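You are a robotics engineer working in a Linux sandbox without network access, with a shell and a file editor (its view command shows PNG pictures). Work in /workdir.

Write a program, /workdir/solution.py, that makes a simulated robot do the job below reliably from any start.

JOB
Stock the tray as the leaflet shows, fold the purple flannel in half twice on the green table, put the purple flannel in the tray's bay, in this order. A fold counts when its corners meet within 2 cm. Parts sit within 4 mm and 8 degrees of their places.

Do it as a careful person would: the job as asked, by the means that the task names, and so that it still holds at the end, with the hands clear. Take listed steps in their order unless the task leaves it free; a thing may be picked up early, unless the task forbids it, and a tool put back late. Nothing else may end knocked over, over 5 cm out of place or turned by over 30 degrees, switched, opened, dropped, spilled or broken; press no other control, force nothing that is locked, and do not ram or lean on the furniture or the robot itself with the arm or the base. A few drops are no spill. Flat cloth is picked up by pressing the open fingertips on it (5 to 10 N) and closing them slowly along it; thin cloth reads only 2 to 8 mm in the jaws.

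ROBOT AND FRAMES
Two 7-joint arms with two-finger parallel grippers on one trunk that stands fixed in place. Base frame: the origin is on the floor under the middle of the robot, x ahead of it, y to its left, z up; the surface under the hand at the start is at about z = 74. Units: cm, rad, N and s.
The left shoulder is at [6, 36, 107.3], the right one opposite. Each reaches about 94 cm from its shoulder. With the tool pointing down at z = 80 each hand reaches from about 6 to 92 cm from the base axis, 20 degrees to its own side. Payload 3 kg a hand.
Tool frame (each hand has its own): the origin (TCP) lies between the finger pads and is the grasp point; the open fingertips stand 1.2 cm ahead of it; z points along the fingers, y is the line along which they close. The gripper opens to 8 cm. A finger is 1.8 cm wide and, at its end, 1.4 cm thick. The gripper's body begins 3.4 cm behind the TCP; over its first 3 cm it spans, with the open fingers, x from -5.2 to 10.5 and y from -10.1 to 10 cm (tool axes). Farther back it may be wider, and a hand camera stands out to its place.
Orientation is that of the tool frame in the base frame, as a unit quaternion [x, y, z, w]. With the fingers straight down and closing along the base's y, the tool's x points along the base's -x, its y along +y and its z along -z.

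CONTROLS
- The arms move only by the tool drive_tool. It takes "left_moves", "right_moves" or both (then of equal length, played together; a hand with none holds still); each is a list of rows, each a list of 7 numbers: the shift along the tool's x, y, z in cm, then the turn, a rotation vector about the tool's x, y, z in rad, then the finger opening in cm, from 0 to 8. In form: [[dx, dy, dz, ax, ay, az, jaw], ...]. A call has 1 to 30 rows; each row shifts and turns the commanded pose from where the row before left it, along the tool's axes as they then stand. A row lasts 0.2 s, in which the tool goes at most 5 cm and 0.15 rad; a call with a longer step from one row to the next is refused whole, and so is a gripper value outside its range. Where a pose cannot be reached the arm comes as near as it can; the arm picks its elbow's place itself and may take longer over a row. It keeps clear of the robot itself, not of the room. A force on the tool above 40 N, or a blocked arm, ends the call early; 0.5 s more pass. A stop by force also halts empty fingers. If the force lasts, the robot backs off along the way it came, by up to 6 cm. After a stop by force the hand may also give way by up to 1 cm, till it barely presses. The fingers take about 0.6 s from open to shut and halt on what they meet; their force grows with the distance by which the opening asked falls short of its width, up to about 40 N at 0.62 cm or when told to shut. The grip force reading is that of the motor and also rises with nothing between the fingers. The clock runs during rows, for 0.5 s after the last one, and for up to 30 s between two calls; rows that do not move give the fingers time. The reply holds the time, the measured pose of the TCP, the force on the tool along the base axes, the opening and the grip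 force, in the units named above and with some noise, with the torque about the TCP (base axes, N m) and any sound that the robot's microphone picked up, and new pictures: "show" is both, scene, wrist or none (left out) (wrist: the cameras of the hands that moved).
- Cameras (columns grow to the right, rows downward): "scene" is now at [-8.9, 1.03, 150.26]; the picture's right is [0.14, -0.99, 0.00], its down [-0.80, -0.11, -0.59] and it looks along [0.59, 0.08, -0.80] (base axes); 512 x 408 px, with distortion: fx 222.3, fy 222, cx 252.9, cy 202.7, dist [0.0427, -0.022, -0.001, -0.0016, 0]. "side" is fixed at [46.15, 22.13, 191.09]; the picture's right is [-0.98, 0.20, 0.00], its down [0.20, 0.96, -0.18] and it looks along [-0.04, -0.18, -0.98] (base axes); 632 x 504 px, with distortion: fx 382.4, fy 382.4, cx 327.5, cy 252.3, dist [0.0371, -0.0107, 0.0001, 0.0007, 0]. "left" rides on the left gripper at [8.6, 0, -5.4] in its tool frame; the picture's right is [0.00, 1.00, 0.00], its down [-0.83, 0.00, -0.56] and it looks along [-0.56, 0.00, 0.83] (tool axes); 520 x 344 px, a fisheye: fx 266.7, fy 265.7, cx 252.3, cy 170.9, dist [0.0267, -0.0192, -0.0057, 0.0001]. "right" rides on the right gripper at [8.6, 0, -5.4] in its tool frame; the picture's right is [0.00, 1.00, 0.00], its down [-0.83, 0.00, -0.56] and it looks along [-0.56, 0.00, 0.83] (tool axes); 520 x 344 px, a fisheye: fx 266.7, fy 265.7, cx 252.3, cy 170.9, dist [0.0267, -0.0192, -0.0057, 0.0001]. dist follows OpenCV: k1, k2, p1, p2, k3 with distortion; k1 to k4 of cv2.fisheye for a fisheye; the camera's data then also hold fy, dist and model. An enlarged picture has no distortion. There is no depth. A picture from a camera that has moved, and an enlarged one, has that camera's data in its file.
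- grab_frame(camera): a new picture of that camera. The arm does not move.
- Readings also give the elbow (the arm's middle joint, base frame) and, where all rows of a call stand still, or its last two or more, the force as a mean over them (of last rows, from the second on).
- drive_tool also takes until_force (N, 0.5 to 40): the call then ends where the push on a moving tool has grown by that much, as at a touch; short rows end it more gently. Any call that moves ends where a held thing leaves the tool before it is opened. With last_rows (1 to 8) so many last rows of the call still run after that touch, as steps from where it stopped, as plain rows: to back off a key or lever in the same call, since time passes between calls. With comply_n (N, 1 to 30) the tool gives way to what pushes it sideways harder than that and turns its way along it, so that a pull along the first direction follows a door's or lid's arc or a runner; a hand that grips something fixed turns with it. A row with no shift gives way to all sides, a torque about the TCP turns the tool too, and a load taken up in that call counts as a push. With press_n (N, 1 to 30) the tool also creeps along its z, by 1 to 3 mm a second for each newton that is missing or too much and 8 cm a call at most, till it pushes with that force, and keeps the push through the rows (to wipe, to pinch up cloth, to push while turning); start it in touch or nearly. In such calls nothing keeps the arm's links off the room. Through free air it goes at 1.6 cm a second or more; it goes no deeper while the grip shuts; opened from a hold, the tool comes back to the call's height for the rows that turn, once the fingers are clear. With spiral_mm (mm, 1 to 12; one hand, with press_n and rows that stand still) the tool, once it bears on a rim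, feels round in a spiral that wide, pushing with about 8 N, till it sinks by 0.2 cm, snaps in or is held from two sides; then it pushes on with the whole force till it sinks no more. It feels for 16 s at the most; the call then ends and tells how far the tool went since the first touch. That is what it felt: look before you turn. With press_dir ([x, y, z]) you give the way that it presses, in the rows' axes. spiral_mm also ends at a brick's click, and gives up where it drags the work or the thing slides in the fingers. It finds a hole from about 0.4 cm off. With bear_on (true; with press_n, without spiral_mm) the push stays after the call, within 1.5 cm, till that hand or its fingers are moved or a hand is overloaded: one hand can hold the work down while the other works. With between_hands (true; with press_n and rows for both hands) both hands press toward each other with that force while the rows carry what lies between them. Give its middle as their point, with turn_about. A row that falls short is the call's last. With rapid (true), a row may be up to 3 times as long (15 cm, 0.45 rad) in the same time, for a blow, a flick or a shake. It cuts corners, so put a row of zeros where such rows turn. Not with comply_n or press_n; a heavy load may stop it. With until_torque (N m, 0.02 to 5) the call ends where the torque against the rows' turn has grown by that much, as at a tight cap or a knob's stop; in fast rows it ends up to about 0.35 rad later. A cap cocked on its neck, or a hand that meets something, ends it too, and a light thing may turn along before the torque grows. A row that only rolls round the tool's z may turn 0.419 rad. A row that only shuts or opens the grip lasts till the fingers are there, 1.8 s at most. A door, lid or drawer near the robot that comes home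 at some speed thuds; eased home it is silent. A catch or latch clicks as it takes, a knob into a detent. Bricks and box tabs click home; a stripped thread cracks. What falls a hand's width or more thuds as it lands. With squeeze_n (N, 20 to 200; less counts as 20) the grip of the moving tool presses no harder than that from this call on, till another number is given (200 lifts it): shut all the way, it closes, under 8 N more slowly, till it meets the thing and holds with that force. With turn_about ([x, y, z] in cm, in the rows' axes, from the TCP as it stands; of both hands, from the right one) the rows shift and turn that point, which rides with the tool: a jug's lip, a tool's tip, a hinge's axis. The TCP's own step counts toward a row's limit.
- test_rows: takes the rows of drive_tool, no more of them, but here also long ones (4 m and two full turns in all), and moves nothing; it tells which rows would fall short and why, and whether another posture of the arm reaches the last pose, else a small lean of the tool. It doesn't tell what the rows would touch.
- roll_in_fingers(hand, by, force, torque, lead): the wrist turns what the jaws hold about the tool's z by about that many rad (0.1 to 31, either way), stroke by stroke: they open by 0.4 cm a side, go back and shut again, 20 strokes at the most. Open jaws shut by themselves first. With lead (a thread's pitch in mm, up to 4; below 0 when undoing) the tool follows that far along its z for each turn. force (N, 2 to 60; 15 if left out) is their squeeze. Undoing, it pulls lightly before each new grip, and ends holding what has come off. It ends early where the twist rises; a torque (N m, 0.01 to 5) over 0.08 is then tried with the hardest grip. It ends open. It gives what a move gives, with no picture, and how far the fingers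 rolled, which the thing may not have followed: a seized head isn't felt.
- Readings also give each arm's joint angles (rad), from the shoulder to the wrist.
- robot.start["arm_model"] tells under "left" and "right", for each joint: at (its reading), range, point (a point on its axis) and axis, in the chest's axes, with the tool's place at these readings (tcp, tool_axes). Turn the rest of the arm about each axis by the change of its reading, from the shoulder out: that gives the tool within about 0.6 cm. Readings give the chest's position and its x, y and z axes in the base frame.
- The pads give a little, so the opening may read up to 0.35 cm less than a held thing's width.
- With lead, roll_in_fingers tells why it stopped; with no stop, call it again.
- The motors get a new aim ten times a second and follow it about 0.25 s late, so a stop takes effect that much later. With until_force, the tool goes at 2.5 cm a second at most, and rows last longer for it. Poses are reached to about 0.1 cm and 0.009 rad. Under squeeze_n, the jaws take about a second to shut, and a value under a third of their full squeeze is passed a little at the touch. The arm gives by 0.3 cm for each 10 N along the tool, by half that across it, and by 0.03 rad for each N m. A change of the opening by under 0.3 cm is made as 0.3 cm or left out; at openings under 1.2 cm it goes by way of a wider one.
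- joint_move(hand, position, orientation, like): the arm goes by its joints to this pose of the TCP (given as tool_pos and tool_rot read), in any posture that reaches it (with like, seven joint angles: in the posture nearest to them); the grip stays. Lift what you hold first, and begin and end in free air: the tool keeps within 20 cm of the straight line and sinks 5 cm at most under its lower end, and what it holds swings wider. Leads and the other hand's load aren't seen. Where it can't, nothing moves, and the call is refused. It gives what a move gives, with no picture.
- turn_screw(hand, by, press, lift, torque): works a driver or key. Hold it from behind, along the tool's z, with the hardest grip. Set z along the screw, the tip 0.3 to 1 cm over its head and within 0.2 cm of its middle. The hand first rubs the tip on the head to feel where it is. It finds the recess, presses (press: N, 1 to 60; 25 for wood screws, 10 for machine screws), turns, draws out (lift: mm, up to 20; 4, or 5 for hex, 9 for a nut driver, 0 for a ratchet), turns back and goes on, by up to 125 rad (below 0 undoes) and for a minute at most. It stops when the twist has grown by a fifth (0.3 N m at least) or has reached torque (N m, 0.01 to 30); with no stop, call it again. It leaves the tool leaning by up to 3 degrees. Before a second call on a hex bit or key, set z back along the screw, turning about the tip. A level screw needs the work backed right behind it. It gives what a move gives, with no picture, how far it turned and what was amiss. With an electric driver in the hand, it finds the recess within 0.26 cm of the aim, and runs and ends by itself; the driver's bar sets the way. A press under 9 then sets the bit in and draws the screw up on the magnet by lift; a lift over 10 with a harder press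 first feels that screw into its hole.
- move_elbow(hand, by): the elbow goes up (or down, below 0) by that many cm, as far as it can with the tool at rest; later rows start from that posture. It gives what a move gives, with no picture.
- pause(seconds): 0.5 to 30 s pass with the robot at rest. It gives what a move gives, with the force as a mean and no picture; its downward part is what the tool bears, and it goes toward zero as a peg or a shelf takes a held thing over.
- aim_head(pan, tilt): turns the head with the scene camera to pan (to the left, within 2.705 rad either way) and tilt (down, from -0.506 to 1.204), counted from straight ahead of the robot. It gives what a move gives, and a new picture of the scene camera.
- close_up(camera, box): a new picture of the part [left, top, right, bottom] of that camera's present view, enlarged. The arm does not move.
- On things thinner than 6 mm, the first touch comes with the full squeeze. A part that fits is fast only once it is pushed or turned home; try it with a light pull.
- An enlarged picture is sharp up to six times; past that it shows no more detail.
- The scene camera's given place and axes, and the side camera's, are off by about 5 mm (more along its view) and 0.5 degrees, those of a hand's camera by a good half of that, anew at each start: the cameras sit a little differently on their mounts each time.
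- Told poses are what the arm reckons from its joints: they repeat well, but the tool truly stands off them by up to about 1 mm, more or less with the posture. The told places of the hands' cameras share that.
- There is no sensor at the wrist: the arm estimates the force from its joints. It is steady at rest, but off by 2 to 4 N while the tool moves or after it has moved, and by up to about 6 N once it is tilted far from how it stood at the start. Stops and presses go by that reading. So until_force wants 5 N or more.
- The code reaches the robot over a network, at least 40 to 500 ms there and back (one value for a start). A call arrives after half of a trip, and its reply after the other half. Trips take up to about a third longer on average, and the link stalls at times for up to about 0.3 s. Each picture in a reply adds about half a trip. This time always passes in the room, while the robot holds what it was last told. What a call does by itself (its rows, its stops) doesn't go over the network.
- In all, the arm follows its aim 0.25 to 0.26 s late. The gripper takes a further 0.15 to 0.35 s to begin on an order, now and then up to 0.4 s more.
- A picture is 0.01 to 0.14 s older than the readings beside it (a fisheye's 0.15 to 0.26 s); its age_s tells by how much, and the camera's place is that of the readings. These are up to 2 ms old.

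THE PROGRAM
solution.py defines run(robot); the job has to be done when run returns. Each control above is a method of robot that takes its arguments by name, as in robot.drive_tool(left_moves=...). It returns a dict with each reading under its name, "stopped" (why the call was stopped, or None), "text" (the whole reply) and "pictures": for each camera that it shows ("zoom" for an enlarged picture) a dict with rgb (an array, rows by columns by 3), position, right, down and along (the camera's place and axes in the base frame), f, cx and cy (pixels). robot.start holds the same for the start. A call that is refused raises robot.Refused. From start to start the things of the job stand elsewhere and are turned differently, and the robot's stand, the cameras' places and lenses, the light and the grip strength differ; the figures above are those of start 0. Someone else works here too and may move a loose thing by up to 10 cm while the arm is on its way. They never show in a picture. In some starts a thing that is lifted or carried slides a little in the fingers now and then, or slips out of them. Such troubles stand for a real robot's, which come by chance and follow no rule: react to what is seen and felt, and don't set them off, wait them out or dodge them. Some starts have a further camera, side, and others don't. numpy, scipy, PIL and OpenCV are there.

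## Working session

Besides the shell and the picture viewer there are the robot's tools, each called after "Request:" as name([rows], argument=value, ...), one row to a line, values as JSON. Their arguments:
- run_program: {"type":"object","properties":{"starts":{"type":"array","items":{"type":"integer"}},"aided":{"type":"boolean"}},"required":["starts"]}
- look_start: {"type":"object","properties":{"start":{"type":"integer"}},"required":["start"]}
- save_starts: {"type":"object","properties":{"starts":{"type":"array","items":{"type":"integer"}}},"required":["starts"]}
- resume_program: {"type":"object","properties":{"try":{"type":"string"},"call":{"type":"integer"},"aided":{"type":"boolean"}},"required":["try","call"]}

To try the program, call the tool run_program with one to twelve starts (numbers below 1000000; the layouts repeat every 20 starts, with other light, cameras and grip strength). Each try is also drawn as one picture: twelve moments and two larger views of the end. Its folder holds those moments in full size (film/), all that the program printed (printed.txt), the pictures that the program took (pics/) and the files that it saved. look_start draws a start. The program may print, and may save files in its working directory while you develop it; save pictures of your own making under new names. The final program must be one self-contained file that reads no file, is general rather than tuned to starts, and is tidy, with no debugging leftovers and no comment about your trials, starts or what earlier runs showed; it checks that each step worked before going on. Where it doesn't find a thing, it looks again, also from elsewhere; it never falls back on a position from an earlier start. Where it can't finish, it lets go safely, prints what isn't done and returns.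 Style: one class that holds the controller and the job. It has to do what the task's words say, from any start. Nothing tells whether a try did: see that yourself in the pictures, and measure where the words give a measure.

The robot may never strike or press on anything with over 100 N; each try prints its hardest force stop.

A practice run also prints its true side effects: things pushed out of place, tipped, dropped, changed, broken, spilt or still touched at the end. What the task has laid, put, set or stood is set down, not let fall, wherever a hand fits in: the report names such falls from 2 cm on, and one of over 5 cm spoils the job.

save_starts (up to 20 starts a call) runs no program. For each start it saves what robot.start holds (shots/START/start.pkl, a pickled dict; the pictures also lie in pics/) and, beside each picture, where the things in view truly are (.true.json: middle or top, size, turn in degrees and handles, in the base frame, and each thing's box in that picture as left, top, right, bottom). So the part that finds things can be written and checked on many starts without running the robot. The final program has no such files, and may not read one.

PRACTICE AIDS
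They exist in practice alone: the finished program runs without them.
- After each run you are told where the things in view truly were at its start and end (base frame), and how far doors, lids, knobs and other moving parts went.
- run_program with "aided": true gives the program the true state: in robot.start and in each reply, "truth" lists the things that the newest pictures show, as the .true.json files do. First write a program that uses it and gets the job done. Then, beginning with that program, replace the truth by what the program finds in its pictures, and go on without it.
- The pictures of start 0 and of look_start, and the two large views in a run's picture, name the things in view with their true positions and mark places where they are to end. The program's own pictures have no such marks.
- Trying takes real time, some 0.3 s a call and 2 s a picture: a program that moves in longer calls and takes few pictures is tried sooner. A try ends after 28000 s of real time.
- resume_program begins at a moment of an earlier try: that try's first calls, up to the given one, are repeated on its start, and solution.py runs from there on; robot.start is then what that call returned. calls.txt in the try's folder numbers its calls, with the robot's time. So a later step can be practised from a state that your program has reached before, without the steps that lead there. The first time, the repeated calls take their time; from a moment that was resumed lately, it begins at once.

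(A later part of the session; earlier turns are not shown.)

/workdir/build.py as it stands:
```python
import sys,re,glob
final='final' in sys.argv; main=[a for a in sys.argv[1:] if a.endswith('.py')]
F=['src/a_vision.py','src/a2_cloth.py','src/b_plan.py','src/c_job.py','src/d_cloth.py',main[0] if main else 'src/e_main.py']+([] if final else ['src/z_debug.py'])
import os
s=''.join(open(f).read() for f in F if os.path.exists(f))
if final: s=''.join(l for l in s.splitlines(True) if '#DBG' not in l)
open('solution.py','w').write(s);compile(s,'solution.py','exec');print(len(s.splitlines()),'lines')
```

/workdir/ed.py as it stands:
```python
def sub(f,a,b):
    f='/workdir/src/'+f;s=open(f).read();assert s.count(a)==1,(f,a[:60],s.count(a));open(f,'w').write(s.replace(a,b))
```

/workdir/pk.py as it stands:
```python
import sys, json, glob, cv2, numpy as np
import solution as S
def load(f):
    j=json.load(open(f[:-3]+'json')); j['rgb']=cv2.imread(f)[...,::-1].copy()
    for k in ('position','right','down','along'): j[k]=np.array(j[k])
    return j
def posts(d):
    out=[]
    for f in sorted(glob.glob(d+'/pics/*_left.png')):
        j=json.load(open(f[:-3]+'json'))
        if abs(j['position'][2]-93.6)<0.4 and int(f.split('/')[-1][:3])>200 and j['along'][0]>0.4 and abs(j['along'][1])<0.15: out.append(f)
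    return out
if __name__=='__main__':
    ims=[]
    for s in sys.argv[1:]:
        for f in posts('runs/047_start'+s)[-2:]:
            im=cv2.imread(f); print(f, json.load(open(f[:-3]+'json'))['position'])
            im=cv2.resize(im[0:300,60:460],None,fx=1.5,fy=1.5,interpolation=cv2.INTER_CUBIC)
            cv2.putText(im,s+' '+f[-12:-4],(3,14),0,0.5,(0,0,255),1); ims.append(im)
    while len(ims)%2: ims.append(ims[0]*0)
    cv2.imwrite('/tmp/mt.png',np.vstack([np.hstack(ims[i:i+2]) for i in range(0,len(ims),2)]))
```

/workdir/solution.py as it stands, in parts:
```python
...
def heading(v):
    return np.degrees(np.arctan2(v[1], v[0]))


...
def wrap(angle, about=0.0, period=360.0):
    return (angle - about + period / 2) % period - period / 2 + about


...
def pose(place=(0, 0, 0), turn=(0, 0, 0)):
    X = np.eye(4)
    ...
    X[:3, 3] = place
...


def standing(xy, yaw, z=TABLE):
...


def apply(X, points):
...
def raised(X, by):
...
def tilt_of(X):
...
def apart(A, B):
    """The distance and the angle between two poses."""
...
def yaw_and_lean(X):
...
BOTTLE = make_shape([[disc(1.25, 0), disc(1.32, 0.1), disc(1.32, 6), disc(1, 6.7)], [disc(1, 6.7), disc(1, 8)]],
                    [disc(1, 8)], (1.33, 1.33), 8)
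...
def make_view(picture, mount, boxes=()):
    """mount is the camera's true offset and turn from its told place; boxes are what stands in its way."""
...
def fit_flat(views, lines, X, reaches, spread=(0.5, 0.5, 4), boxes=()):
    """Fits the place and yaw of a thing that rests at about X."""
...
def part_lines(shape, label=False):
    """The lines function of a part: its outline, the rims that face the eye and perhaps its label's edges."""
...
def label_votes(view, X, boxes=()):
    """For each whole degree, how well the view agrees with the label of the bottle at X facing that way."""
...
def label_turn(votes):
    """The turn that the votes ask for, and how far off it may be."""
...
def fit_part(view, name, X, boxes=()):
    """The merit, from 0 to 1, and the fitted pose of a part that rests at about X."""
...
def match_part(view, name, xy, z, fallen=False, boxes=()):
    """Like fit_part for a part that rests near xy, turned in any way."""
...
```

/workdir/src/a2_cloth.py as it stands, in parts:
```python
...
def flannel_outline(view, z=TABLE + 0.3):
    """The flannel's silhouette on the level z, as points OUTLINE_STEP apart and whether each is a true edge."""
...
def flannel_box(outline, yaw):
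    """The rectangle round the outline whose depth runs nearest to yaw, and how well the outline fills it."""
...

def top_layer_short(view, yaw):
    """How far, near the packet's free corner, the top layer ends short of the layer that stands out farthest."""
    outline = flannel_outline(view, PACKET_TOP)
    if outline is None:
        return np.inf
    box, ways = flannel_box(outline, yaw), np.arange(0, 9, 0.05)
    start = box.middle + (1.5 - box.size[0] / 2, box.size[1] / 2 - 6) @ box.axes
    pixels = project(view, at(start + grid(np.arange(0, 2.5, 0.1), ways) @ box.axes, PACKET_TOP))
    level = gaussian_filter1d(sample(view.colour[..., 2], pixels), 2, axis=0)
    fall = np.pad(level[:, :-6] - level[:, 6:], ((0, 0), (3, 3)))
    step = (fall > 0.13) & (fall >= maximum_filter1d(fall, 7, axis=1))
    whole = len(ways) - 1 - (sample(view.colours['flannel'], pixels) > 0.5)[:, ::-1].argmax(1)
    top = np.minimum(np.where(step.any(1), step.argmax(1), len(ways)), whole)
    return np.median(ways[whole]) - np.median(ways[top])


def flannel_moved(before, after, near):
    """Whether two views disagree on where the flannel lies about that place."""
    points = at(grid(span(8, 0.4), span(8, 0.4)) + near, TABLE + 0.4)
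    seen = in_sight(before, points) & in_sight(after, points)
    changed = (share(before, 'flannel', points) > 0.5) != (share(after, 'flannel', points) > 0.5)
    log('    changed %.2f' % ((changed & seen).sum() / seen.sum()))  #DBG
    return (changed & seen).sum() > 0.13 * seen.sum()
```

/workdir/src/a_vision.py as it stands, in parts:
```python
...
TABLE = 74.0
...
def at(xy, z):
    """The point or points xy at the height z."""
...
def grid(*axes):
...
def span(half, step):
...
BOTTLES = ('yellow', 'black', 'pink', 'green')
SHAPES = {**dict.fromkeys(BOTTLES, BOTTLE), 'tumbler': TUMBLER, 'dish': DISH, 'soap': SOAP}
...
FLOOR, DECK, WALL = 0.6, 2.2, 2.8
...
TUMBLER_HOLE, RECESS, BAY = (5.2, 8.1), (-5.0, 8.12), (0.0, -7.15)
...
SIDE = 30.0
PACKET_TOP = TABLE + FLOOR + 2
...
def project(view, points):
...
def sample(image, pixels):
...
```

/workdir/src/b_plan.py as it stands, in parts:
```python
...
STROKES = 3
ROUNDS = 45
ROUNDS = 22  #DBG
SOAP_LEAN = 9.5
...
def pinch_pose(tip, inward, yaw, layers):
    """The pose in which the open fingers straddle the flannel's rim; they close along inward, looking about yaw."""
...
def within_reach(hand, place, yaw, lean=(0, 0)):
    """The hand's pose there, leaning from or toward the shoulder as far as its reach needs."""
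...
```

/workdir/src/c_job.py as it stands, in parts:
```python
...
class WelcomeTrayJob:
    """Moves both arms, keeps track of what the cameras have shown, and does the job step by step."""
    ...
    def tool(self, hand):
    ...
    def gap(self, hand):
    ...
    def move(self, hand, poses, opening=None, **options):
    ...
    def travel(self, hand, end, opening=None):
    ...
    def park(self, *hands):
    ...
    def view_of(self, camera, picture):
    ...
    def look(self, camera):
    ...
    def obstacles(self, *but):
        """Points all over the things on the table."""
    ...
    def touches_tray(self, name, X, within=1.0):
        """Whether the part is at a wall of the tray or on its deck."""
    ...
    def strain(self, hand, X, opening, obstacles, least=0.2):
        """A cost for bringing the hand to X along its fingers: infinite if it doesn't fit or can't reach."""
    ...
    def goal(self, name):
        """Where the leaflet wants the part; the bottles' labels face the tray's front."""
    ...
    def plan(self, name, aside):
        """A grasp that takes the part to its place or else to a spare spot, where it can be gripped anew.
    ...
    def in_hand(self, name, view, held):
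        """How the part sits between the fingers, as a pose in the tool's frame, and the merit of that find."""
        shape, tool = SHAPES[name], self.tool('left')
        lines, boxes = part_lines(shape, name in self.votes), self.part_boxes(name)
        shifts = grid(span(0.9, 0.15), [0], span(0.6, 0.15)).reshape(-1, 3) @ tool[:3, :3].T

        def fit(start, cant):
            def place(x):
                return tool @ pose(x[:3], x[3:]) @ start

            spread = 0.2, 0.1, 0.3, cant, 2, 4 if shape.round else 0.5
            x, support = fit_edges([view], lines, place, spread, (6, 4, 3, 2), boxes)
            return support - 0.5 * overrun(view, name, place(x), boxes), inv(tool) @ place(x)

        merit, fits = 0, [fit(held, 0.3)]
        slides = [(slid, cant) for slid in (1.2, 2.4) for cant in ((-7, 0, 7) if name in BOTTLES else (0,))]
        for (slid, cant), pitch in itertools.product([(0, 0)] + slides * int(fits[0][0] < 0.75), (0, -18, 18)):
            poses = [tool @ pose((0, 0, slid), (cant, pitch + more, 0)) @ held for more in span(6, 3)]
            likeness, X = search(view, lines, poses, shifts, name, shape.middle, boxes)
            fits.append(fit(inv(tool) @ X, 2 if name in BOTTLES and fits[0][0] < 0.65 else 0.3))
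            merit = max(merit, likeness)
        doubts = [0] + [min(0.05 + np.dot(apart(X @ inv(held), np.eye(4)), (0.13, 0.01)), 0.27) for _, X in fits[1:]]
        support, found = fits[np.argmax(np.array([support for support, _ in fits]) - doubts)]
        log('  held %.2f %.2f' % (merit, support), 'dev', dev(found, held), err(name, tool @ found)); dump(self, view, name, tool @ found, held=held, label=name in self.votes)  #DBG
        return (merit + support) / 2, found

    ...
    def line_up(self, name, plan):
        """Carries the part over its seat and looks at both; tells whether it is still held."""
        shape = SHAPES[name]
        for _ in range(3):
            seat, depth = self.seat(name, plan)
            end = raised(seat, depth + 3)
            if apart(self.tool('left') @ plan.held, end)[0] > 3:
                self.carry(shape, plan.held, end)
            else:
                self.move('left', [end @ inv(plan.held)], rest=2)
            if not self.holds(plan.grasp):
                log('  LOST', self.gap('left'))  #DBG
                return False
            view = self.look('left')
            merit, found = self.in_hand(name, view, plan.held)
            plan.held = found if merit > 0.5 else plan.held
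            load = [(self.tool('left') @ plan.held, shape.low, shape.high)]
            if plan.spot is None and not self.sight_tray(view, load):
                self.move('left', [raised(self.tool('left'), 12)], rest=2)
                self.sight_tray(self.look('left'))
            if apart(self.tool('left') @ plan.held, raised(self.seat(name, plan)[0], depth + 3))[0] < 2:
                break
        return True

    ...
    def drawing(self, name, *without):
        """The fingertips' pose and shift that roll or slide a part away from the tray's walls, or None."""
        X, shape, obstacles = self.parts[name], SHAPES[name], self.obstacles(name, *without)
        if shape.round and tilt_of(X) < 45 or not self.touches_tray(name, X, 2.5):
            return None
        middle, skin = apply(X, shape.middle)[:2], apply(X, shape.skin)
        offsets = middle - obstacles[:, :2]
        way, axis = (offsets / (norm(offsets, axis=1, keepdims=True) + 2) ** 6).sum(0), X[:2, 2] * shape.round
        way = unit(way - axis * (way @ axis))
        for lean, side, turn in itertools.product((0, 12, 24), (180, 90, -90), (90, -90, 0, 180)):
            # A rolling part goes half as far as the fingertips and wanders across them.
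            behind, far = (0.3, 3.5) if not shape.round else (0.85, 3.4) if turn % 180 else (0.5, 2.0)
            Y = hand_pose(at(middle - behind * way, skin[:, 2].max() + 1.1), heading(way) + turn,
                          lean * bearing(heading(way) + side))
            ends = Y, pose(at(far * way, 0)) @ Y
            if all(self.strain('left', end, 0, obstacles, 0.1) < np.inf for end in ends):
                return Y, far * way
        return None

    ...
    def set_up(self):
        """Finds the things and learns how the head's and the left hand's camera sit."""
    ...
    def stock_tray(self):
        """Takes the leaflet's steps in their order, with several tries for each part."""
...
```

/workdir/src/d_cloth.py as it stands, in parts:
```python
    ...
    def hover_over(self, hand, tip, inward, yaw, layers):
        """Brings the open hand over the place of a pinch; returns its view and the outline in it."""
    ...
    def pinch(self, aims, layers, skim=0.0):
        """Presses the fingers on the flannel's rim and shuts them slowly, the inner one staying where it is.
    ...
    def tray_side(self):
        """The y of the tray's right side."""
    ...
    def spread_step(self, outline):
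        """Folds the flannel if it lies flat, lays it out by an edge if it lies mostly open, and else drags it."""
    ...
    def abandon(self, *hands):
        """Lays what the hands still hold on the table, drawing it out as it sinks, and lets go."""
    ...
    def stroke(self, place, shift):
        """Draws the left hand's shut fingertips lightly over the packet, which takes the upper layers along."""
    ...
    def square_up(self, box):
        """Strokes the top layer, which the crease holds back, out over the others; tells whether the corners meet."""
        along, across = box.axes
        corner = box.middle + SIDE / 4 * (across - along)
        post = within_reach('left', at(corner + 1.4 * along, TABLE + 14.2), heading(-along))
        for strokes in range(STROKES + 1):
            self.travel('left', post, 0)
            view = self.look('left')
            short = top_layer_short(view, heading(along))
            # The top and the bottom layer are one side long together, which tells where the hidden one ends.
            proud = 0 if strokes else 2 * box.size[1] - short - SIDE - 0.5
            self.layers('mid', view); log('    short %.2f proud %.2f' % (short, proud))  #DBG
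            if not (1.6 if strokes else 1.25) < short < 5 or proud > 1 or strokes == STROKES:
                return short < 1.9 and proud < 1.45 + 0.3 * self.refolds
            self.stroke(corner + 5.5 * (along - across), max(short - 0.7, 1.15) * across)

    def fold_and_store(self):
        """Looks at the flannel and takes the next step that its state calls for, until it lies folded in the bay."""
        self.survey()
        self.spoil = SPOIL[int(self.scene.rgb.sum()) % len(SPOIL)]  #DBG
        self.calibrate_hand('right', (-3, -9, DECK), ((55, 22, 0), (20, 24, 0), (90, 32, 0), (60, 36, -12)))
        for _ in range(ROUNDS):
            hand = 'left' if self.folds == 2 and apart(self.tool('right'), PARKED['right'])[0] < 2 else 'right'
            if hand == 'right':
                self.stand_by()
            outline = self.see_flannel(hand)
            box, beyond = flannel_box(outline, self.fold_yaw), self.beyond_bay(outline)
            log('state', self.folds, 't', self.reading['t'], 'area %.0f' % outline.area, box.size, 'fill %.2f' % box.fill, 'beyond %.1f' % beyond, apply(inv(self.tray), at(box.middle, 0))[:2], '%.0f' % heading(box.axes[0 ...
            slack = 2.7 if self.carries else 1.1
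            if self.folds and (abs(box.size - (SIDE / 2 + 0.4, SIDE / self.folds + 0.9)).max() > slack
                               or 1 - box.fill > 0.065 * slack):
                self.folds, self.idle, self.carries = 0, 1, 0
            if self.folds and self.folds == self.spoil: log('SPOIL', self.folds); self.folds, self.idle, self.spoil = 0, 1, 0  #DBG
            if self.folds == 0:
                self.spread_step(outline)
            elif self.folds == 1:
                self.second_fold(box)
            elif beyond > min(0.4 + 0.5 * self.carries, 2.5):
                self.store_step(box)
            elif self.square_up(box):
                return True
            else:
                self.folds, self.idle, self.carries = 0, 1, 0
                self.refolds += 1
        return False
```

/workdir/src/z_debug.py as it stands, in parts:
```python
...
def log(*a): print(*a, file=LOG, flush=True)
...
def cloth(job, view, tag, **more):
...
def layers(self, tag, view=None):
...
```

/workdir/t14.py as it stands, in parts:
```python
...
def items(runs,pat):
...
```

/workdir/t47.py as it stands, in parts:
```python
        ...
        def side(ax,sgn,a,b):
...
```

```bash
cd /workdir && cat > t75.py <<'EOF'
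from pk import *
from solution import *
import glob
T={210:[(68.6,42.3,-90),(63.2,42.3,-88),(57.8,42.2,-91),(52.4,42.1,-92)],212:[(68.6,32.2,-89),(63.2,32.1,-92),(57.8,32.2,-89),(52.4,32.2,-90)],213:[(57.4,40.7,-97),(52.0,40.4,-83),(46.7,40,-83),(41.3,39.5,-86)],214:[(68.5,32.1,-89),(63.2,32.2,-88),(57.8,32.2,-89),(52.4,32.1,-92)],215:[(63.5,27.3,-91),(58,27.1,-87),(52.8,27.2,-88),(47.2,27.2,-87)],216:[(58.6,42.2,-89),(53.2,42.3,-89),(47.8,42.1,-90),(42.4,42.2,-90)],217:[(68.6,35,-85),(63.2,34.7,-89),(57.8,34.5,-86),(52.3,34.2,-91)],218:[(63.6,42.2,-90),(58.1,42.2,-92),(52.8,42.1,-90),(47.4,42.2,-88)],219:[(68.6,37.3,-92),(63.2,37.2,-88),(57.8,37.2,-88),(52.4,37.1,-92)],220:[(63.6,32.2,-89),(58.2,32.2,-88),(52.8,32.2,-90),(47.4,32.2,-88)],221:[(78.6,42.2,-90),(73.1,42.2,-92),(67.8,42.1,-91),(62.4,42.2,-92)]}
N=['green','pink','black','yellow']
for s,t in T.items():
    f=sorted(glob.glob('runs/047_start%d/pics/*_left.png'%s))[-1]
    view=make_view(load(f),np.zeros(6),[]); out=[]
    for n,(x,y,a) in zip(N,t):
        boxes=[(standing((u,v),0,74.6),BOTTLE.low,BOTTLE.high) for u,v,_ in t if u!=x]
        m,X=fit_part(view,n,standing((x,y),0,74.6),boxes)
        m,X=max((m,X),match_part(view,n,np.array([x,y]),74.6,False,boxes),key=lambda r:r[0])
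        X=standing(X[:2,3],0,X[2,3]); turn,d=label_turn(label_votes(view,X,boxes))
        X=X@pose(turn=(0,0,turn))
        if d<12: X=fit_flat([view], part_lines(BOTTLE, True), X, (4, 3, 2), (0.2, 0.2, 1.5), boxes)[0]
        out.append('%5.1f/%5.1f(%4.1f)'%(wrap(turn-a+90),wrap(heading(X[:,0])-a+90),d))
    print(s,(view.eye-(t[0][0]-8.1,t[0][1],74)).round(),*out)
EOF
python3 t75.py
```

```text
210 [-6. -4. 29.]  18.5/ 18.5(15.5)  24.5/ 24.5(29.5)   1.0/  1.0(180.0)   2.0/  2.0(180.0)
212 [-6. -3. 29.]  13.0/ 13.0(16.0)  24.5/ 24.5(34.5)  -1.0/ -1.0(180.0)   0.0/  0.0(180.0)
213 [-6. -5. 29.]   5.5/  4.4( 4.5)  24.0/ 24.0(31.0)  -7.0/ -7.0(180.0)  -4.0/ -4.0(180.0)
214 [-5. -3. 29.]  14.0/ 14.0(15.0) -27.0/-26.9( 9.0)  -1.0/ -1.0(180.0)   2.0/  2.0(180.0)
215 [-6. -3. 29.]  10.5/ 10.5(15.5)  16.0/ 16.0(31.0)  -2.0/ -2.0(180.0)  -3.0/ -3.0(180.0)
216 [-6. -4. 29.]  15.5/ 15.5(15.5)  93.5/ 93.5(12.5)   0.0/  0.0(180.0)   0.0/  0.0(180.0)
217 [-5. -4. 29.]  11.0/ 11.0(17.0)  26.5/ 26.5(35.5)  -4.0/ -4.0(180.0)   1.0/  1.0(180.0)
218 [-6. -4. 29.]  14.5/ 14.5(15.5)  28.0/ 28.0(30.0)   0.0/  0.0(180.0)  -2.0/ -2.0(180.0)
219 [-6. -4. 29.]  14.0/ 14.0(18.0)  23.5/ 23.5(33.5)  -2.0/ -2.0(180.0)   2.0/  2.0(180.0)
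220 [-6. -3. 29.]  10.5/ 10.5(16.5)  19.5/ 19.5(31.5)   0.0/  0.0(180.0)  -2.0/ -2.0(180.0)
221 [-6. -4. 29.]  13.5/ 13.5(15.5)  26.5/ 26.5(31.5)   1.0/  1.0(180.0)   2.0/  2.0(180.0)
```

```bash
cd /workdir && cat > t76.py <<'EOF'
from pk import *
from solution import *
from types import SimpleNamespace as NS
def tool_of(p):
    z=-0.56*p['down']+0.83*p['along']; x=-0.83*p['down']-0.56*p['along']; y=p['right']
    X=np.eye(4); X[:3,:3]=Rotation.from_matrix(np.stack([x,y,z],1)).as_matrix(); X[:3,3]=p['position']-X[:3,:3]@(8.6,0,-5.4); return X
p=load('runs/047_start211/pics/112_left.png'); T=tool_of(p); print(T.round(2), yaw_and_lean(T))
job=WelcomeTrayJob(NS(start={'left_tool_pos':T[:3,3],'left_tool_rot':Rotation.from_matrix(T[:3,:3]).as_quat(),'left_finger_gap':2.3,'right_tool_pos':(50,-60,120),'right_tool_rot':(0,1,0,0),'right_finger_gap':8}))
job.tray=standing((65.4,17.0),0,74); job.order=['yellow','black','pink','green']
job.parts={n:job.goal(n) for n in job.order[:3]}; job.votes={'green':0}
view=job.view_of('left',p)
held=inv(T)@raised(job.goal('green'),4.6); print(held.round(2))
import time; t=time.time()
m,f=job.in_hand('green',view,held); print(m,f.round(2),apart(f,held),time.time()-t)
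for pitch in (-45,-30,30,45):
    m,f=job.in_hand('green',view,pose(turn=(0,pitch,0))@held); print(pitch,round(m,2),f[:3,3].round(2),tilt_of(T@f),apply(f,(0,0,8)).round(1))
EOF
python3 t76.py; grep -h "in hand\|in_hand\|  held" runs/04[4-6]*/log.txt | head -3; grep -n "#DBG" src/c_job.py | sed -n '/merit/p' | cut -c1-200
```

```text
[[-8.800e-01  4.700e-01  1.000e-02  7.363e+01]
 [ 4.700e-01  8.800e-01 -1.000e-02  3.198e+01]
 [-1.000e-02 -0.000e+00 -1.000e+00  8.455e+01]
 [ 0.000e+00  0.000e+00  0.000e+00  1.000e+00]] (np.float64(-27.765641276930054), array([ 0.40485779, -0.476669  ]))
[[ 0.88 -0.47 -0.01  0.22]
 [-0.47 -0.88 -0.    0.07]
 [-0.01  0.01 -1.    5.35]
 [ 0.    0.    0.    1.  ]]
0.6123623813901629 [[ 0.88 -0.47 -0.1   0.54]
 [-0.47 -0.88  0.02 -0.13]
 [-0.1   0.03 -0.99  4.86]
 [ 0.    0.    0.    1.  ]] (np.float64(0.6107510783861659), np.float64(5.403510863293403)) 0.6654202938079834
-45 0.71 [-4.08  0.42  3.4 ] 61.091045635089316 [ 2.9 -0.1 -0.5]
-30 0.72 [-5.02  0.86  5.2 ] 53.98597188039081 [ 1.3 -0.1  0.4]
30 0.75 [4.38 0.41 6.85] 36.87916165299476 [-0.5 -0.   0.5]
45 0.72 [4.39 0.41 6.85] 37.566875779269814 [-0.5 -0.   0.6]
  held 0.65 0.76 dev [ 0.   0.1 -0.2][-0.  0. -1.] E[0.01 0.04 0.15] y-1 t0/0
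  held 0.66 0.69 dev [-0.2   0.08  0.06][ 0. -1.  0.] E[ 0.14  0.04 -0.11] y-0 t1/0
  held 0.69 0.62 dev [-0.13 -0.13  0.21][-0.  1. -0.] E[-0.2  -0.15 -0.23] y-0 t1/0
241:                log('survey', name, '%.2f' % merit, err(name, X))  #DBG
294:            log('  not seen', name, '%.2f' % merit); dump(self, view, name, X)  #DBG
304:        log('  sight', name, '%.2f' % merit, err(name, X)); dump(self, view, name, X)  #DBG
329:                    if apart(X, found)[0] > 1: log('  MOVED', other, '%.2f' % merit, err(other, found))  #DBG
581:        log('  held %.2f %.2f' % (merit, support), 'dev', dev(found, held), err(name, tool @ found)); dump(self, view, name, tool @ found, held=held, label=name in self.votes)  #DBG
```

```bash
cd /workdir && grep -n "^BOTTLE \?=" -A2 src/a_vision.py; grep -n "def in_hand" -A24 src/c_job.py | grep -n "product\|doubts" ; grep -h -o "gap [0-9.]*" runs/04[56]*/log.txt | sort | uniq -c | sort -rn | head -8; grep -n "#DBG" src/c_job.py | sed -n '14,40p' | cut -c1-170
python3 - <<'EOF'
from ed import sub
sub('c_job.py', """        for (slid, cant), pitch in itertools.product([(0, 0)] + slides * int(fits[0][0] < 0.75), (0, -18, 18)):
            poses = [tool @ pose((0, 0, slid), (cant, pitch + more, 0)) @ held for more in span(6, 3)]
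""", """        by_cap = name in BOTTLES and self.gap('left') < 2.4
        for (slid, cant), pitch in itertools.product([(0, 0)] + slides * int(fits[0][0] < 0.75),
                                                     (0, -18, 18) + (-36, 36) * by_cap):
            poses = [tool @ pose(turn=(cant, pitch + more, 0)) @ pose((0, 0, slid)) @ held for more in span(6, 3)]
""")
EOF
python3 build.py final; python3 t76.py | tail -9 | head -5
```

```text
147:BOTTLE = make_shape([[disc(1.25, 0), disc(1.32, 0.1), disc(1.32, 6), disc(1, 6.7)], [disc(1, 6.7), disc(1, 8)]],
148-                    [disc(1, 8)], (1.33, 1.33), 8)
149-TUMBLER = make_shape([[disc(2.45, 0), disc(2.7, 8)]], [disc(2.7, 8), disc(2.44, 8)], (2.7, 2.7), 8)
17:574-        for (slid, cant), pitch in itertools.product([(0, 0)] + slides * int(fits[0][0] < 0.75), (0, -18, 18)):
22:579-        doubts = [0] + [min(0.05 + np.dot(apart(X @ inv(held), np.eye(4)), (0.13, 0.01)), 0.27) for _, X in fits[1:]]
23:580-        support, found = fits[np.argmax(np.array([support for support, _ in fits]) - doubts)]
366:        log('calibrate', camera, mount, '%.2f' % support, err('tray', self.tray))  #DBG
501:                log('  plan', 'cost %.1f pitch %d' % (plan.cost, plan.grasp.pitch), 'yaw %.0f' % yaw_and_lean(before @ plan.grasp.pose)[0], 'spot %s tilt %.0f' % (pla
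505:                log('  no plan')  #DBG
547:                log('  label turn %.0f doubt %.0f' % (turn, doubt), err(name, self.parts[name]))  #DBG
550:                log('  grip', self.gap('left'), self.reading['left_grip_force'])  #DBG
581:        log('  held %.2f %.2f' % (merit, support), 'dev', dev(found, held), err(name, tool @ found)); dump(self, view, name, tool @ found, held=held, label=name in se
601:                log('  LOST', self.gap('left'))  #DBG
629:            log('  down', nudge, 'above %.2f' % above, self.reading['left_ft_force'])  #DBG
650:            log('  slide', shift, 'down %.2f' % (X[2, 3] - self.tool('left')[2, 3]), self.reading['left_ft_force'])  #DBG
673:        log('  check', offset[:3, 3], 'turn %.1f doubt %.0f' % (turn, doubt))  #DBG
710:            log('  COCKED')  #DBG
749:                    log('  aside', other)  #DBG
766:        log('table', self.front, self.right, self.left, self.tray[:2, 3] - (26, 101))  #DBG
777:            log(name, 't', self.reading['t'])  #DBG
2074 lines
 [ 0.    0.    0.    1.  ]]
0.7819420837220692 [[ 0.7  -0.39 -0.59  4.38]
 [-0.52 -0.85 -0.05  0.38]
 [-0.49  0.34 -0.8   6.82]
 [ 0.    0.    0.    1.  ]] (np.float64(4.4177857866802315), np.float64(36.142939657941014)) 0.9500329494476318
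```

```bash
cd /workdir && python3 - <<'EOF'
from ed import sub
sub('c_job.py', """tool @ pose(turn=(cant, pitch + more, 0)) @ pose((0, 0, slid)) @ held""", """tool @ pose((0, 0, slid), (cant, pitch + more, 0)) @ held""")
EOF
python3 build.py final; python3 t76.py | tail -8 | head -4; grep -h "  grip" runs/04[56]*/log.txt | awk '{printf "%.1f\n",$2}' | sort | uniq -c | tr '\n' ' '; sed -n 586,636p src/c_job.py | grep -n "DBG"; cat m_cloth.py | head -30; cat build.py
```

```text
2074 lines
0.7963972275561475 [[ 0.69 -0.39 -0.62  4.39]
 [-0.53 -0.85 -0.06  0.41]
 [-0.5   0.36 -0.79  6.85]
 [ 0.    0.    0.    1.  ]] (np.float64(4.445693066091615), np.float64(37.699371324063065)) 1.0059857368469238
     26 0.2     115 2.6      27 3.5       1 3.6       9 5.2      15 5.3       1 5.5 18:                log('  LOST', self.gap('left'))  #DBG
46:            log('  down', nudge, 'above %.2f' % above, self.reading['left_ft_force'])  #DBG

    def do(self):
        self.survey()
        self.calibrate_hand('left', (0, 11, DECK), ((-55, 22, 0), (0, 30, -15), (55, 22, 0)))
        self.park()
        self.scene = self.look('scene')
        self.calibrate('scene', [self.look_closer('scene', self.scene, apply(self.tray, TRAY_SKIN * 1.3))], False)
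        self.survey_parts()
        def stock(name):
            for _ in range(2):
                log(name, 't', self.reading['t'])
                if self.stock_part(name):
                    self.stocked.add(name); break
                if name in self.parts and apart(self.parts[name], self.goal(name))[0] < 2: break
        for name in self.order + ['dish']: stock(name)
        rng = np.random.default_rng(int(self.scene.rgb.sum()))
        rest = GRASPS['soap'][2:]; let_go = self.let_go
        for i, g in enumerate(rng.permutation([2.2, 2.5, 2.7, 2.9])):
            GRASPS['soap'] = grasp_family((0, 0, g), (0, 180), 3.52, 5.2, (0,), True) + rest
            small = rng.random() < 0.5
            def slow(width):
                self.grip('left', width + 0.3); let_go(width)
            self.let_go = slow if small else let_go
            log('soap t', self.reading['t'])
            self.stock_part('soap'); self.let_go = let_go
            t, d = TRUTH['guest soap'], TRUTH['soap dish']
            off = np.array(t['centre']) - d['centre']
            log('EXP', g, small, off, wrap(t['yaw'] - d['yaw'], 0, 180), t['tilt'])
            if i == 3 or norm(off[:2]) > 1.5 or t['tilt'] > 5: break
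            X = hand_pose(at(t['centre'][:2], 77.95), wrap(t['yaw'], 90, 180))
import sys,re,glob
final='final' in sys.argv; main=[a for a in sys.argv[1:] if a.endswith('.py')]
F=['src/a_vision.py','src/a2_cloth.py','src/b_plan.py','src/c_job.py','src/d_cloth.py',main[0] if main else 'src/e_main.py']+([] if final else ['src/z_debug.py'])
import os
s=''.join(open(f).read() for f in F if os.path.exists(f))
if final: s=''.join(l for l in s.splitlines(True) if '#DBG' not in l)
open('solution.py','w').write(s);compile(s,'solution.py','exec');print(len(s.splitlines()),'lines')
```

```bash
cd /workdir && python3 - <<'EOF'
from ed import sub
sub('c_job.py', """            plan.held = found if merit > 0.5 else plan.held
""", """            plan.held = found if merit > 0.5 else plan.held
            if plan.spot is None and tilt_of(plan.grasp.pose @ plan.held) > 26:
                log('  TILTED IN HAND')  #DBG
                return False
""")
sub('c_job.py', '"""Carries the part over its seat and looks at both; tells whether it is still held."""',
    '"""Carries the part over its seat and looks at both; tells whether it is still held well enough to go in."""')
sub('c_job.py', """        if shape.round and tilt_of(X) < 45 or not self.touches_tray(name, X, 2.5):
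            return None
        middle, skin = apply(X, shape.middle)[:2], apply(X, shape.skin)
""", """        middle, skin = apply(X, shape.middle)[:2], apply(X, shape.skin)
        on_deck = skin[:, 2].min() > TABLE + FLOOR + 0.5
        if shape.round and (tilt_of(X) < 45 or on_deck) or not self.touches_tray(name, X, 2.5):
            return None
""")
s=open('src/a2_cloth.py').read()
a=s.index('def top_layer_short'); b=s.index('def flannel_moved')
s=s[:a]+'''def layer_ends(view, start, side, way):
    """How far from start, along way, the packet's top layer and its outermost layer end, in a strip to that side."""
    ways = np.arange(0, 9, 0.05)
    pixels = project(view, at(start + grid(np.arange(0, 2.5, 0.1), ways) @ (side, way), PACKET_TOP))
    level = gaussian_filter1d(sample(view.colour[..., 2], pixels), 2, axis=0)
    fall = np.pad(level[:, :-6] - level[:, 6:], ((0, 0), (3, 3)))
    step = (fall > 0.13) & (fall >= maximum_filter1d(fall, 7, axis=1))
    whole = len(ways) - 1 - (sample(view.colours['flannel'], pixels) > 0.5)[:, ::-1].argmax(1)
    top = np.minimum(np.where(step.any(1), step.argmax(1), len(ways)), whole)
    return np.median(ways[top]), np.median(ways[whole])


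def measure_packet(view, yaw):
    """The packet's width, and how far its top layer ends short of the others at the free corner, across and along."""
    outline = flannel_outline(view, PACKET_TOP)
    if outline is None:
        return np.inf, np.inf, np.inf
    box = flannel_box(outline, yaw)
    along, across = box.axes
    corner = box.middle + (box.size * (-0.5, 0.5)) @ box.axes
    top, whole = layer_ends(view, corner + 1.5 * along - 6 * across, along, across)
    top_end, whole_end = layer_ends(view, corner + 6 * along + (top - 6.5) * across, -across, -along)
    return box.size[1], whole - top, whole_end - top_end


'''+s[b:]
open('src/a2_cloth.py','w').write(s)
s=open('src/d_cloth.py').read()
a=s.index('        for strokes in range(STROKES + 1):'); b=s.index('    def fold_and_store')
s=s[:a]+'''        ease = 0.15 * max(self.refolds - 1, 0)
        for strokes in range(STROKES + 1):
            self.travel('left', post, 0)
            view = self.look('left')
            width, short, aside = measure_packet(view, heading(along))
            self.layers('mid', view); log('    width %.2f short %.2f aside %.2f' % (width, short, aside))  #DBG
            # The top and the bottom layer are one side long together, so in a wide packet a hidden one ends short.
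            if not strokes and width > SIDE / 2 + 0.9 + ease or short > 2.9 + 3 * ease or aside > 0.9 + ease:
                return False
            if short < (1.6 if strokes else 1.25) or strokes == STROKES:
                return short < 1.9
            self.stroke(corner + 5.5 * (along - across), max(short - 0.7, 1.15) * across)

    def take_from_bay(self, outline):
        """Lifts the flannel by its upper layers, so that it falls open, and lays it on the table again."""
        inward, skim = self.tray[:2, 1], self.random.uniform(0.9, 1.5)
        self.park('right')
        for x in (4.5, 2, 0):
            tip = outline.middle + self.tray[:2, :2] @ (x, -4.5)
            X = raised(pinch_pose(tip, inward, 0, 1), FLOOR + skim)
            if self.strain('left', X, 4.5, self.obstacles(), 0.5) < np.inf:
                break
        view, seen = self.hover_over('left', tip, inward, 0, 1)
        log('  TAKE OUT', x, '%.1f' % skim)  #DBG
        if seen and self.pinch({'left': SimpleNamespace(tip=tip, inward=inward, view=view, yaw=0)}, 1, skim):
            start, yaw = self.tool('left'), yaw_and_lean(self.tool('left'))[0]
            way = ((start[0, 3] - 3, start[1, 3] - 4, 22), (self.front + 24, self.tray_side() - 14, 36),
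                   (self.front + 20, self.tray_side() - 25, 30))
            self.move('left', [raised(start, 8)] + [within_reach('left', (x, y, TABLE + z), yaw) for x, y, z in way],
                      step=2.5, rest=3)
            self.abandon('left')

'''+s[b:]
open('src/d_cloth.py','w').write(s)
sub('d_cloth.py', """            if self.folds == 0:
                self.spread_step(outline)
""", """            if self.folds == 0 and beyond < 2:
                self.take_from_bay(outline)
            elif self.folds == 0:
                self.spread_step(outline)
""")
sub('d_cloth.py', """                self.refolds += 1
""", """                self.refolds += 1
                self.take_from_bay(outline)
""")
sub('b_plan.py', "ROUNDS = 45\n", "ROUNDS = 60\n")
EOF
cat > m_out.py <<'EOF'

    def clear_hands(self):
        self.park()

    def do(self):
        self.set_up()
        if self.reading['t'] < 400:
            self.stocked = set(self.order[:3]); self.parts.update({n: self.goal(n) for n in self.stocked})
            self.tries.update(tumbler=99, dish=99, soap=99); self.tries['green'] = 1
            CAP[0] = self.reading['t'] + 260
            self.stock_tray(); self.park(); self.look('scene'); final(self)
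            return
        self.stocked = set(SHAPES); self.parts = {n: self.goal(n) for n in SHAPES}
        self.folds, self.carries, self.fold_yaw = 2, 1, heading(-self.tray[:, 0])
        self.flannel = apply(self.tray, at(BAY, 0))[:2]
        CAP[0] = self.reading['t'] + 380
        log('RESULT', self.fold_and_store())
        self.park(); cloth(self, self.look('scene'), 'end')


def run(robot):
    WelcomeTrayJob(robot).do()
EOF
python3 build.py m_out.py; tail -3 runs/047_start220/calls.txt runs/047_start221/calls.txt
```

```text
2213 lines
tail: option used in invalid context -- 3
```

Request:
resume_program(try="047_start210", call=289, aided=true)

```text
start 210: the program ran to its end; ended at 1067 s after 173 calls; force stops 0; side effects: none; picture: runs/048_start210/film.png
truly, at the start (base frame, cm): little green bottle middle [49.0, 60.7, 78.0], turned 80.0 degrees; little pink bottle middle [46.5, 55.5, 78.0], turned 176.0 degrees; little black bottle middle [42.5, 32.6, 78.0], turned -27.0 degrees; little yellow bottle middle [45.8, 42.8, 78.0], turned 30.0 degrees; blue tumbler middle [41.7, 23.0, 78.0], turned 93.0 degrees; soap dish middle [40.0, 11.6, 75.0], turned -92.0 degrees; guest soap middle [52.8, -13.4, 75.2], turned 47.0 degrees; purple flannel middle [62.4, -35.1, 75.8], its own corners [[58.3, -30.5, 74.3], [53.1, -46.2, 74.4], [62.0, -42.3, 75.1], [74.0, -28.7, 74.3]], 39% lying open; green table top [73.4, 0.0, 74.0], turned -90.0 degrees; tray's bay top [60.4, 19.8, 74.6], turned -90.0 degrees; welcome tray middle [60.4, 27.0, 75.4], turned -90.0 degrees
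truly, at the end (base frame, cm): little green bottle middle [68.6, 42.3, 78.6], turned -90.0 degrees; little pink bottle middle [63.2, 42.3, 78.6], turned -88.0 degrees; little black bottle middle [57.8, 42.2, 78.6], turned -91.0 degrees; little yellow bottle middle [52.4, 42.1, 78.6], turned -92.0 degrees; blue tumbler middle [65.6, 35.1, 78.6], turned 124.0 degrees; soap dish middle [55.5, 35.2, 75.6], turned -91.0 degrees; guest soap middle [55.5, 35.4, 76.3], turned 91.0 degrees; purple flannel middle [60.0, -8.1, 75.2], its own corners [[66.5, -14.9, 76.7], [66.7, -15.4, 74.3], [66.2, -15.7, 74.8], [66.3, -15.5, 76.4]], 27% lying open; green table top [73.4, 0.0, 74.0], turned -90.0 degrees; tray's bay top [60.4, 19.8, 74.6], turned -90.0 degrees; welcome tray middle [60.4, 27.0, 75.4], turned -90.0 degrees; leaflet middle [91.5, 41.0, 87.3], turned -74.0 degrees
EXC
```

```bash
cd /workdir; d=$(ls -d runs/* | tail -1); echo $d; grep -v "survey\|joints\|  see\|  hover\|lying\|servo\|elbow" $d/log.txt | cut -c1-150 | tail -70
```

```text
runs/048_start210
    press 21.9 z2.23
    pinch 1 0.78 20.4 z2.30
  drag [ 57.65 -21.49] flaw 2.1 to [ 55.5  -65.89] turn -47  
  SHORT [0.82 0.16] [array([ 55.18, -67.27,  85.82])]
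state 0 t 812.9 area 247 [13.9  26.04] fill 0.68 beyond 78.6 [ -0.7  -83.03] 135
  bring merit 0.0
    changed 0.03
  SHORT [0.81 1.22] [array([ 52.42, -53.98,  75.35])]
    press 20.5 z2.14
    pinch 1 0.89 21.0 z2.20
  drag [ 50.36 -54.66] flaw 2.7 to [49.5  -5.89] turn -32  
  SHORT [1.11 0.51] [array([48.75, -4.8 , 85.68])]
state 0 t 841.5 area 260 [26.2  13.88] fill 0.71 beyond 28.8 [ -6.49 -37.19] -165
  bring merit 0.0
    changed 0.01
    press 7.2 z2.53
    pinch 1 0.84 12.2 z2.44
  drag [ 42.83 -18.53] flaw 2.3 to [ 55.5  -65.89] turn 33 LIFT SKIM 0.8
  SHORT [0.79 0.43] [array([ 55.8 , -67.54,  85.57])]
state 0 t 875.8 area 506 [22.23 29.71] fill 0.77 beyond 78.9 [ -8.35 -79.17] 161
  bring merit 2.1
    changed 0.01
    press 10.7 z1.81
    pinch 1 0.73 8.4 z1.86
  drag [ 66.71 -41.75] flaw 1.0 to [56.   -7.64] turn 98  
state 0 t 901.9 area 545 [29.57 23.04] fill 0.80 beyond 44.8 [ -1.28 -50.64] 139
    changed 0.02
    changed 0.02
    press 10.7 11.0 z1.97 z1.79
    pinch 1 0.73 0.73 8.3 10.4 z2.00 z1.80
  LAY FLAT False
state 0 t 952.9 area 693 [24.16 30.08] fill 0.95 beyond 36.0 [ -2.07 -38.21] -180
    changed 0.00
    changed 0.00
    press 4.5 5.5 z1.56 z1.55
    pinch 1 0.59 0.59 9.8 9.2 z1.52 z1.53
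    short 0.2
    end [ 41.73 -10.05  76.8 ] {'left': array([39.45,  4.05]), 'right': array([ 39.95, -26.02])}
state 1 t 1009.2 area 448 [14.93 30.55] fill 0.98 beyond 36.0 [-14.04 -37.85] 3
    changed 0.02
    press 2.9 z1.64
    pinch 2 0.89 5.6 z1.69
    end [45.89  0.81 77.81] first [ 39.61 -25.67] last [38.05  4.21]
state 2 t 1035.5 area 235 [15.4  15.76] fill 0.97 beyond 21.4 [-14.3  -30.64] 1
  WIPE z2.77 0.6 [-0.3, -1.4, 4.5] turn 179 [60.19 -8.06]
    wiped [-1.4, 1.1, 3.8]
state 2 t 1057.3 area 232 [15.29 15.62] fill 0.97 beyond 26.1 [ -0.45 -35.5 ] 176
ion.py", line 2156, in run
    WelcomeTrayJob(robot).do()
    ~~~~~~~~~~~~~~~~~~~~~~~~^^
  File "solution.py", line 2151, in do
    log('RESULT', self.fold_and_store())
                  ~~~~~~~~~~~~~~~~~~~^^
  File "solution.py", line 2127, in fold_and_store
    self.store_step(box)
    ~~~~~~~~~~~~~~~^^^^^
  File "solution.py", line 2053, in store_step
    self.put_in_bay(box)
    ~~~~~~~~~~~~~~~^^^^^
  File "solution.py", line 2022, in put_in_bay
    self.sight_tray(self.look_down('left', self.tray[:3, 3], 32))
                    ~~~~~~~~~~~~~~^^^^^^^^^^^^^^^^^^^^^^^^^^^^^^
  File "solution.py", line 1044, in look_down
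    return self.look(hand)
           ~~~~~~~~~^^^^^^
  File "solution.py", line 1021, in look
    if self.reading['t'] > CAP[0]: CAP[0] = 1e9; raise LookupError('late')  #DBG
                                                 ^^^^^^^^^^^^^^^^^^^^^^^^^
LookupError: late
```

```bash
cd /workdir && grep -v "survey\|joints\|  hover\|lying\|servo\|elbow\|changed" runs/048_start210/log.txt | cut -c1-170 | head -34
```

```text
  tray support 0.59
calibrate left [-0.08  0.08  0.27  0.11 -0.09  0.5 ] 0.68 E[0.05 0.12 0.  ] y0 t0/0
calibrate scene [ 0.26 -0.49 -1.44  0.06  0.08  0.51] 0.62 E[0.05 0.12 0.  ] y0 t0/0
table 34.5 -73.89220048691966 77.0 [ 34.45 -73.88]
  tray support 0.59
  tray support 0.66
calibrate right [0. 0. 0. 0. 0. 0.] 0.31 E[2.11 1.83 0.  ] y-7 t0/0
  see open 0.27 own [[66.0, 11.4, 75.6], [67.3, 12.9, 77.5], [67.3, 13.6, 75.1], [67.1, 13.6, 75.9]] GAP 2.56
state 2 t 715.6 area 270 [16.77 17.6 ] fill 0.92 beyond 0.8 [-0.15 -9.18] -180
  SHORT [9.44 6.77] [array([67.33, 12.24, 88.2 ])]
  untangle left [-0.541, 0.689, 0.869, 1.838, -0.654, 0.929, 0.515] [0.37 0.3  0.   2.   0.   1.2  0.37]
  REFUSED  67, in call
           ~~~~~~~~~~~~^^
Refused: it found no way there; nothing moved

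  SHORT [5.21 3.57] [array([67.33, 12.24, 88.2 ])]
  @mid    G2.56 [6.6,-14.5,1.1] [[-0.2,-0.0,0.8],[-1.0,-2.3,0.5],[0.1,-0.7,2.4]]
    width 15.94 short 0.05 aside 0.20
  TAKE OUT 4.5 1.3
    press 5.1 z3.36
    pinch 1 0.59 5.1 z3.26
  ABANDON [0.59]
  untangle left [-1.094, 0.3, 0.878, 2.108, -0.302, 0.864, -0.562] [-0.25  0.3   0.    2.    0.    1.2  -0.77]
  tray support 0.67
  see open 0.29 own [[51.7, -19.5, 74.3], [59.4, -1.0, 76.2], [58.2, -18.2, 74.9], [53.8, -4.1, 74.3]]
state 0 t 782.1 area 251 [13.96 25.53] fill 0.71 beyond 31.3 [ -7.79 -35.21] 172
  bring merit 0.0
  SHORT [0.9  1.17] [array([ 57.13, -18.9 ,  75.35])]
    press 21.9 z2.23
    pinch 1 0.78 20.4 z2.30
  drag [ 57.65 -21.49] flaw 2.1 to [ 55.5  -65.89] turn -47  
```

```bash
cd /workdir && python3 - <<'EOF'
from ed import sub
sub('d_cloth.py', """        ease = 0.15 * max(self.refolds - 1, 0)
""", """        ease = 0.15 * max(self.refolds - 1, 0)
        self.park('right')
""")
EOF
python3 build.py final && awk 'length>121 {print FNR": "length}' solution.py; grep -n "top_layer_short\|DBG" solution.py; cp solution.py final_v2.py; python3 -c "import solution"
```

```text
2110 lines
```

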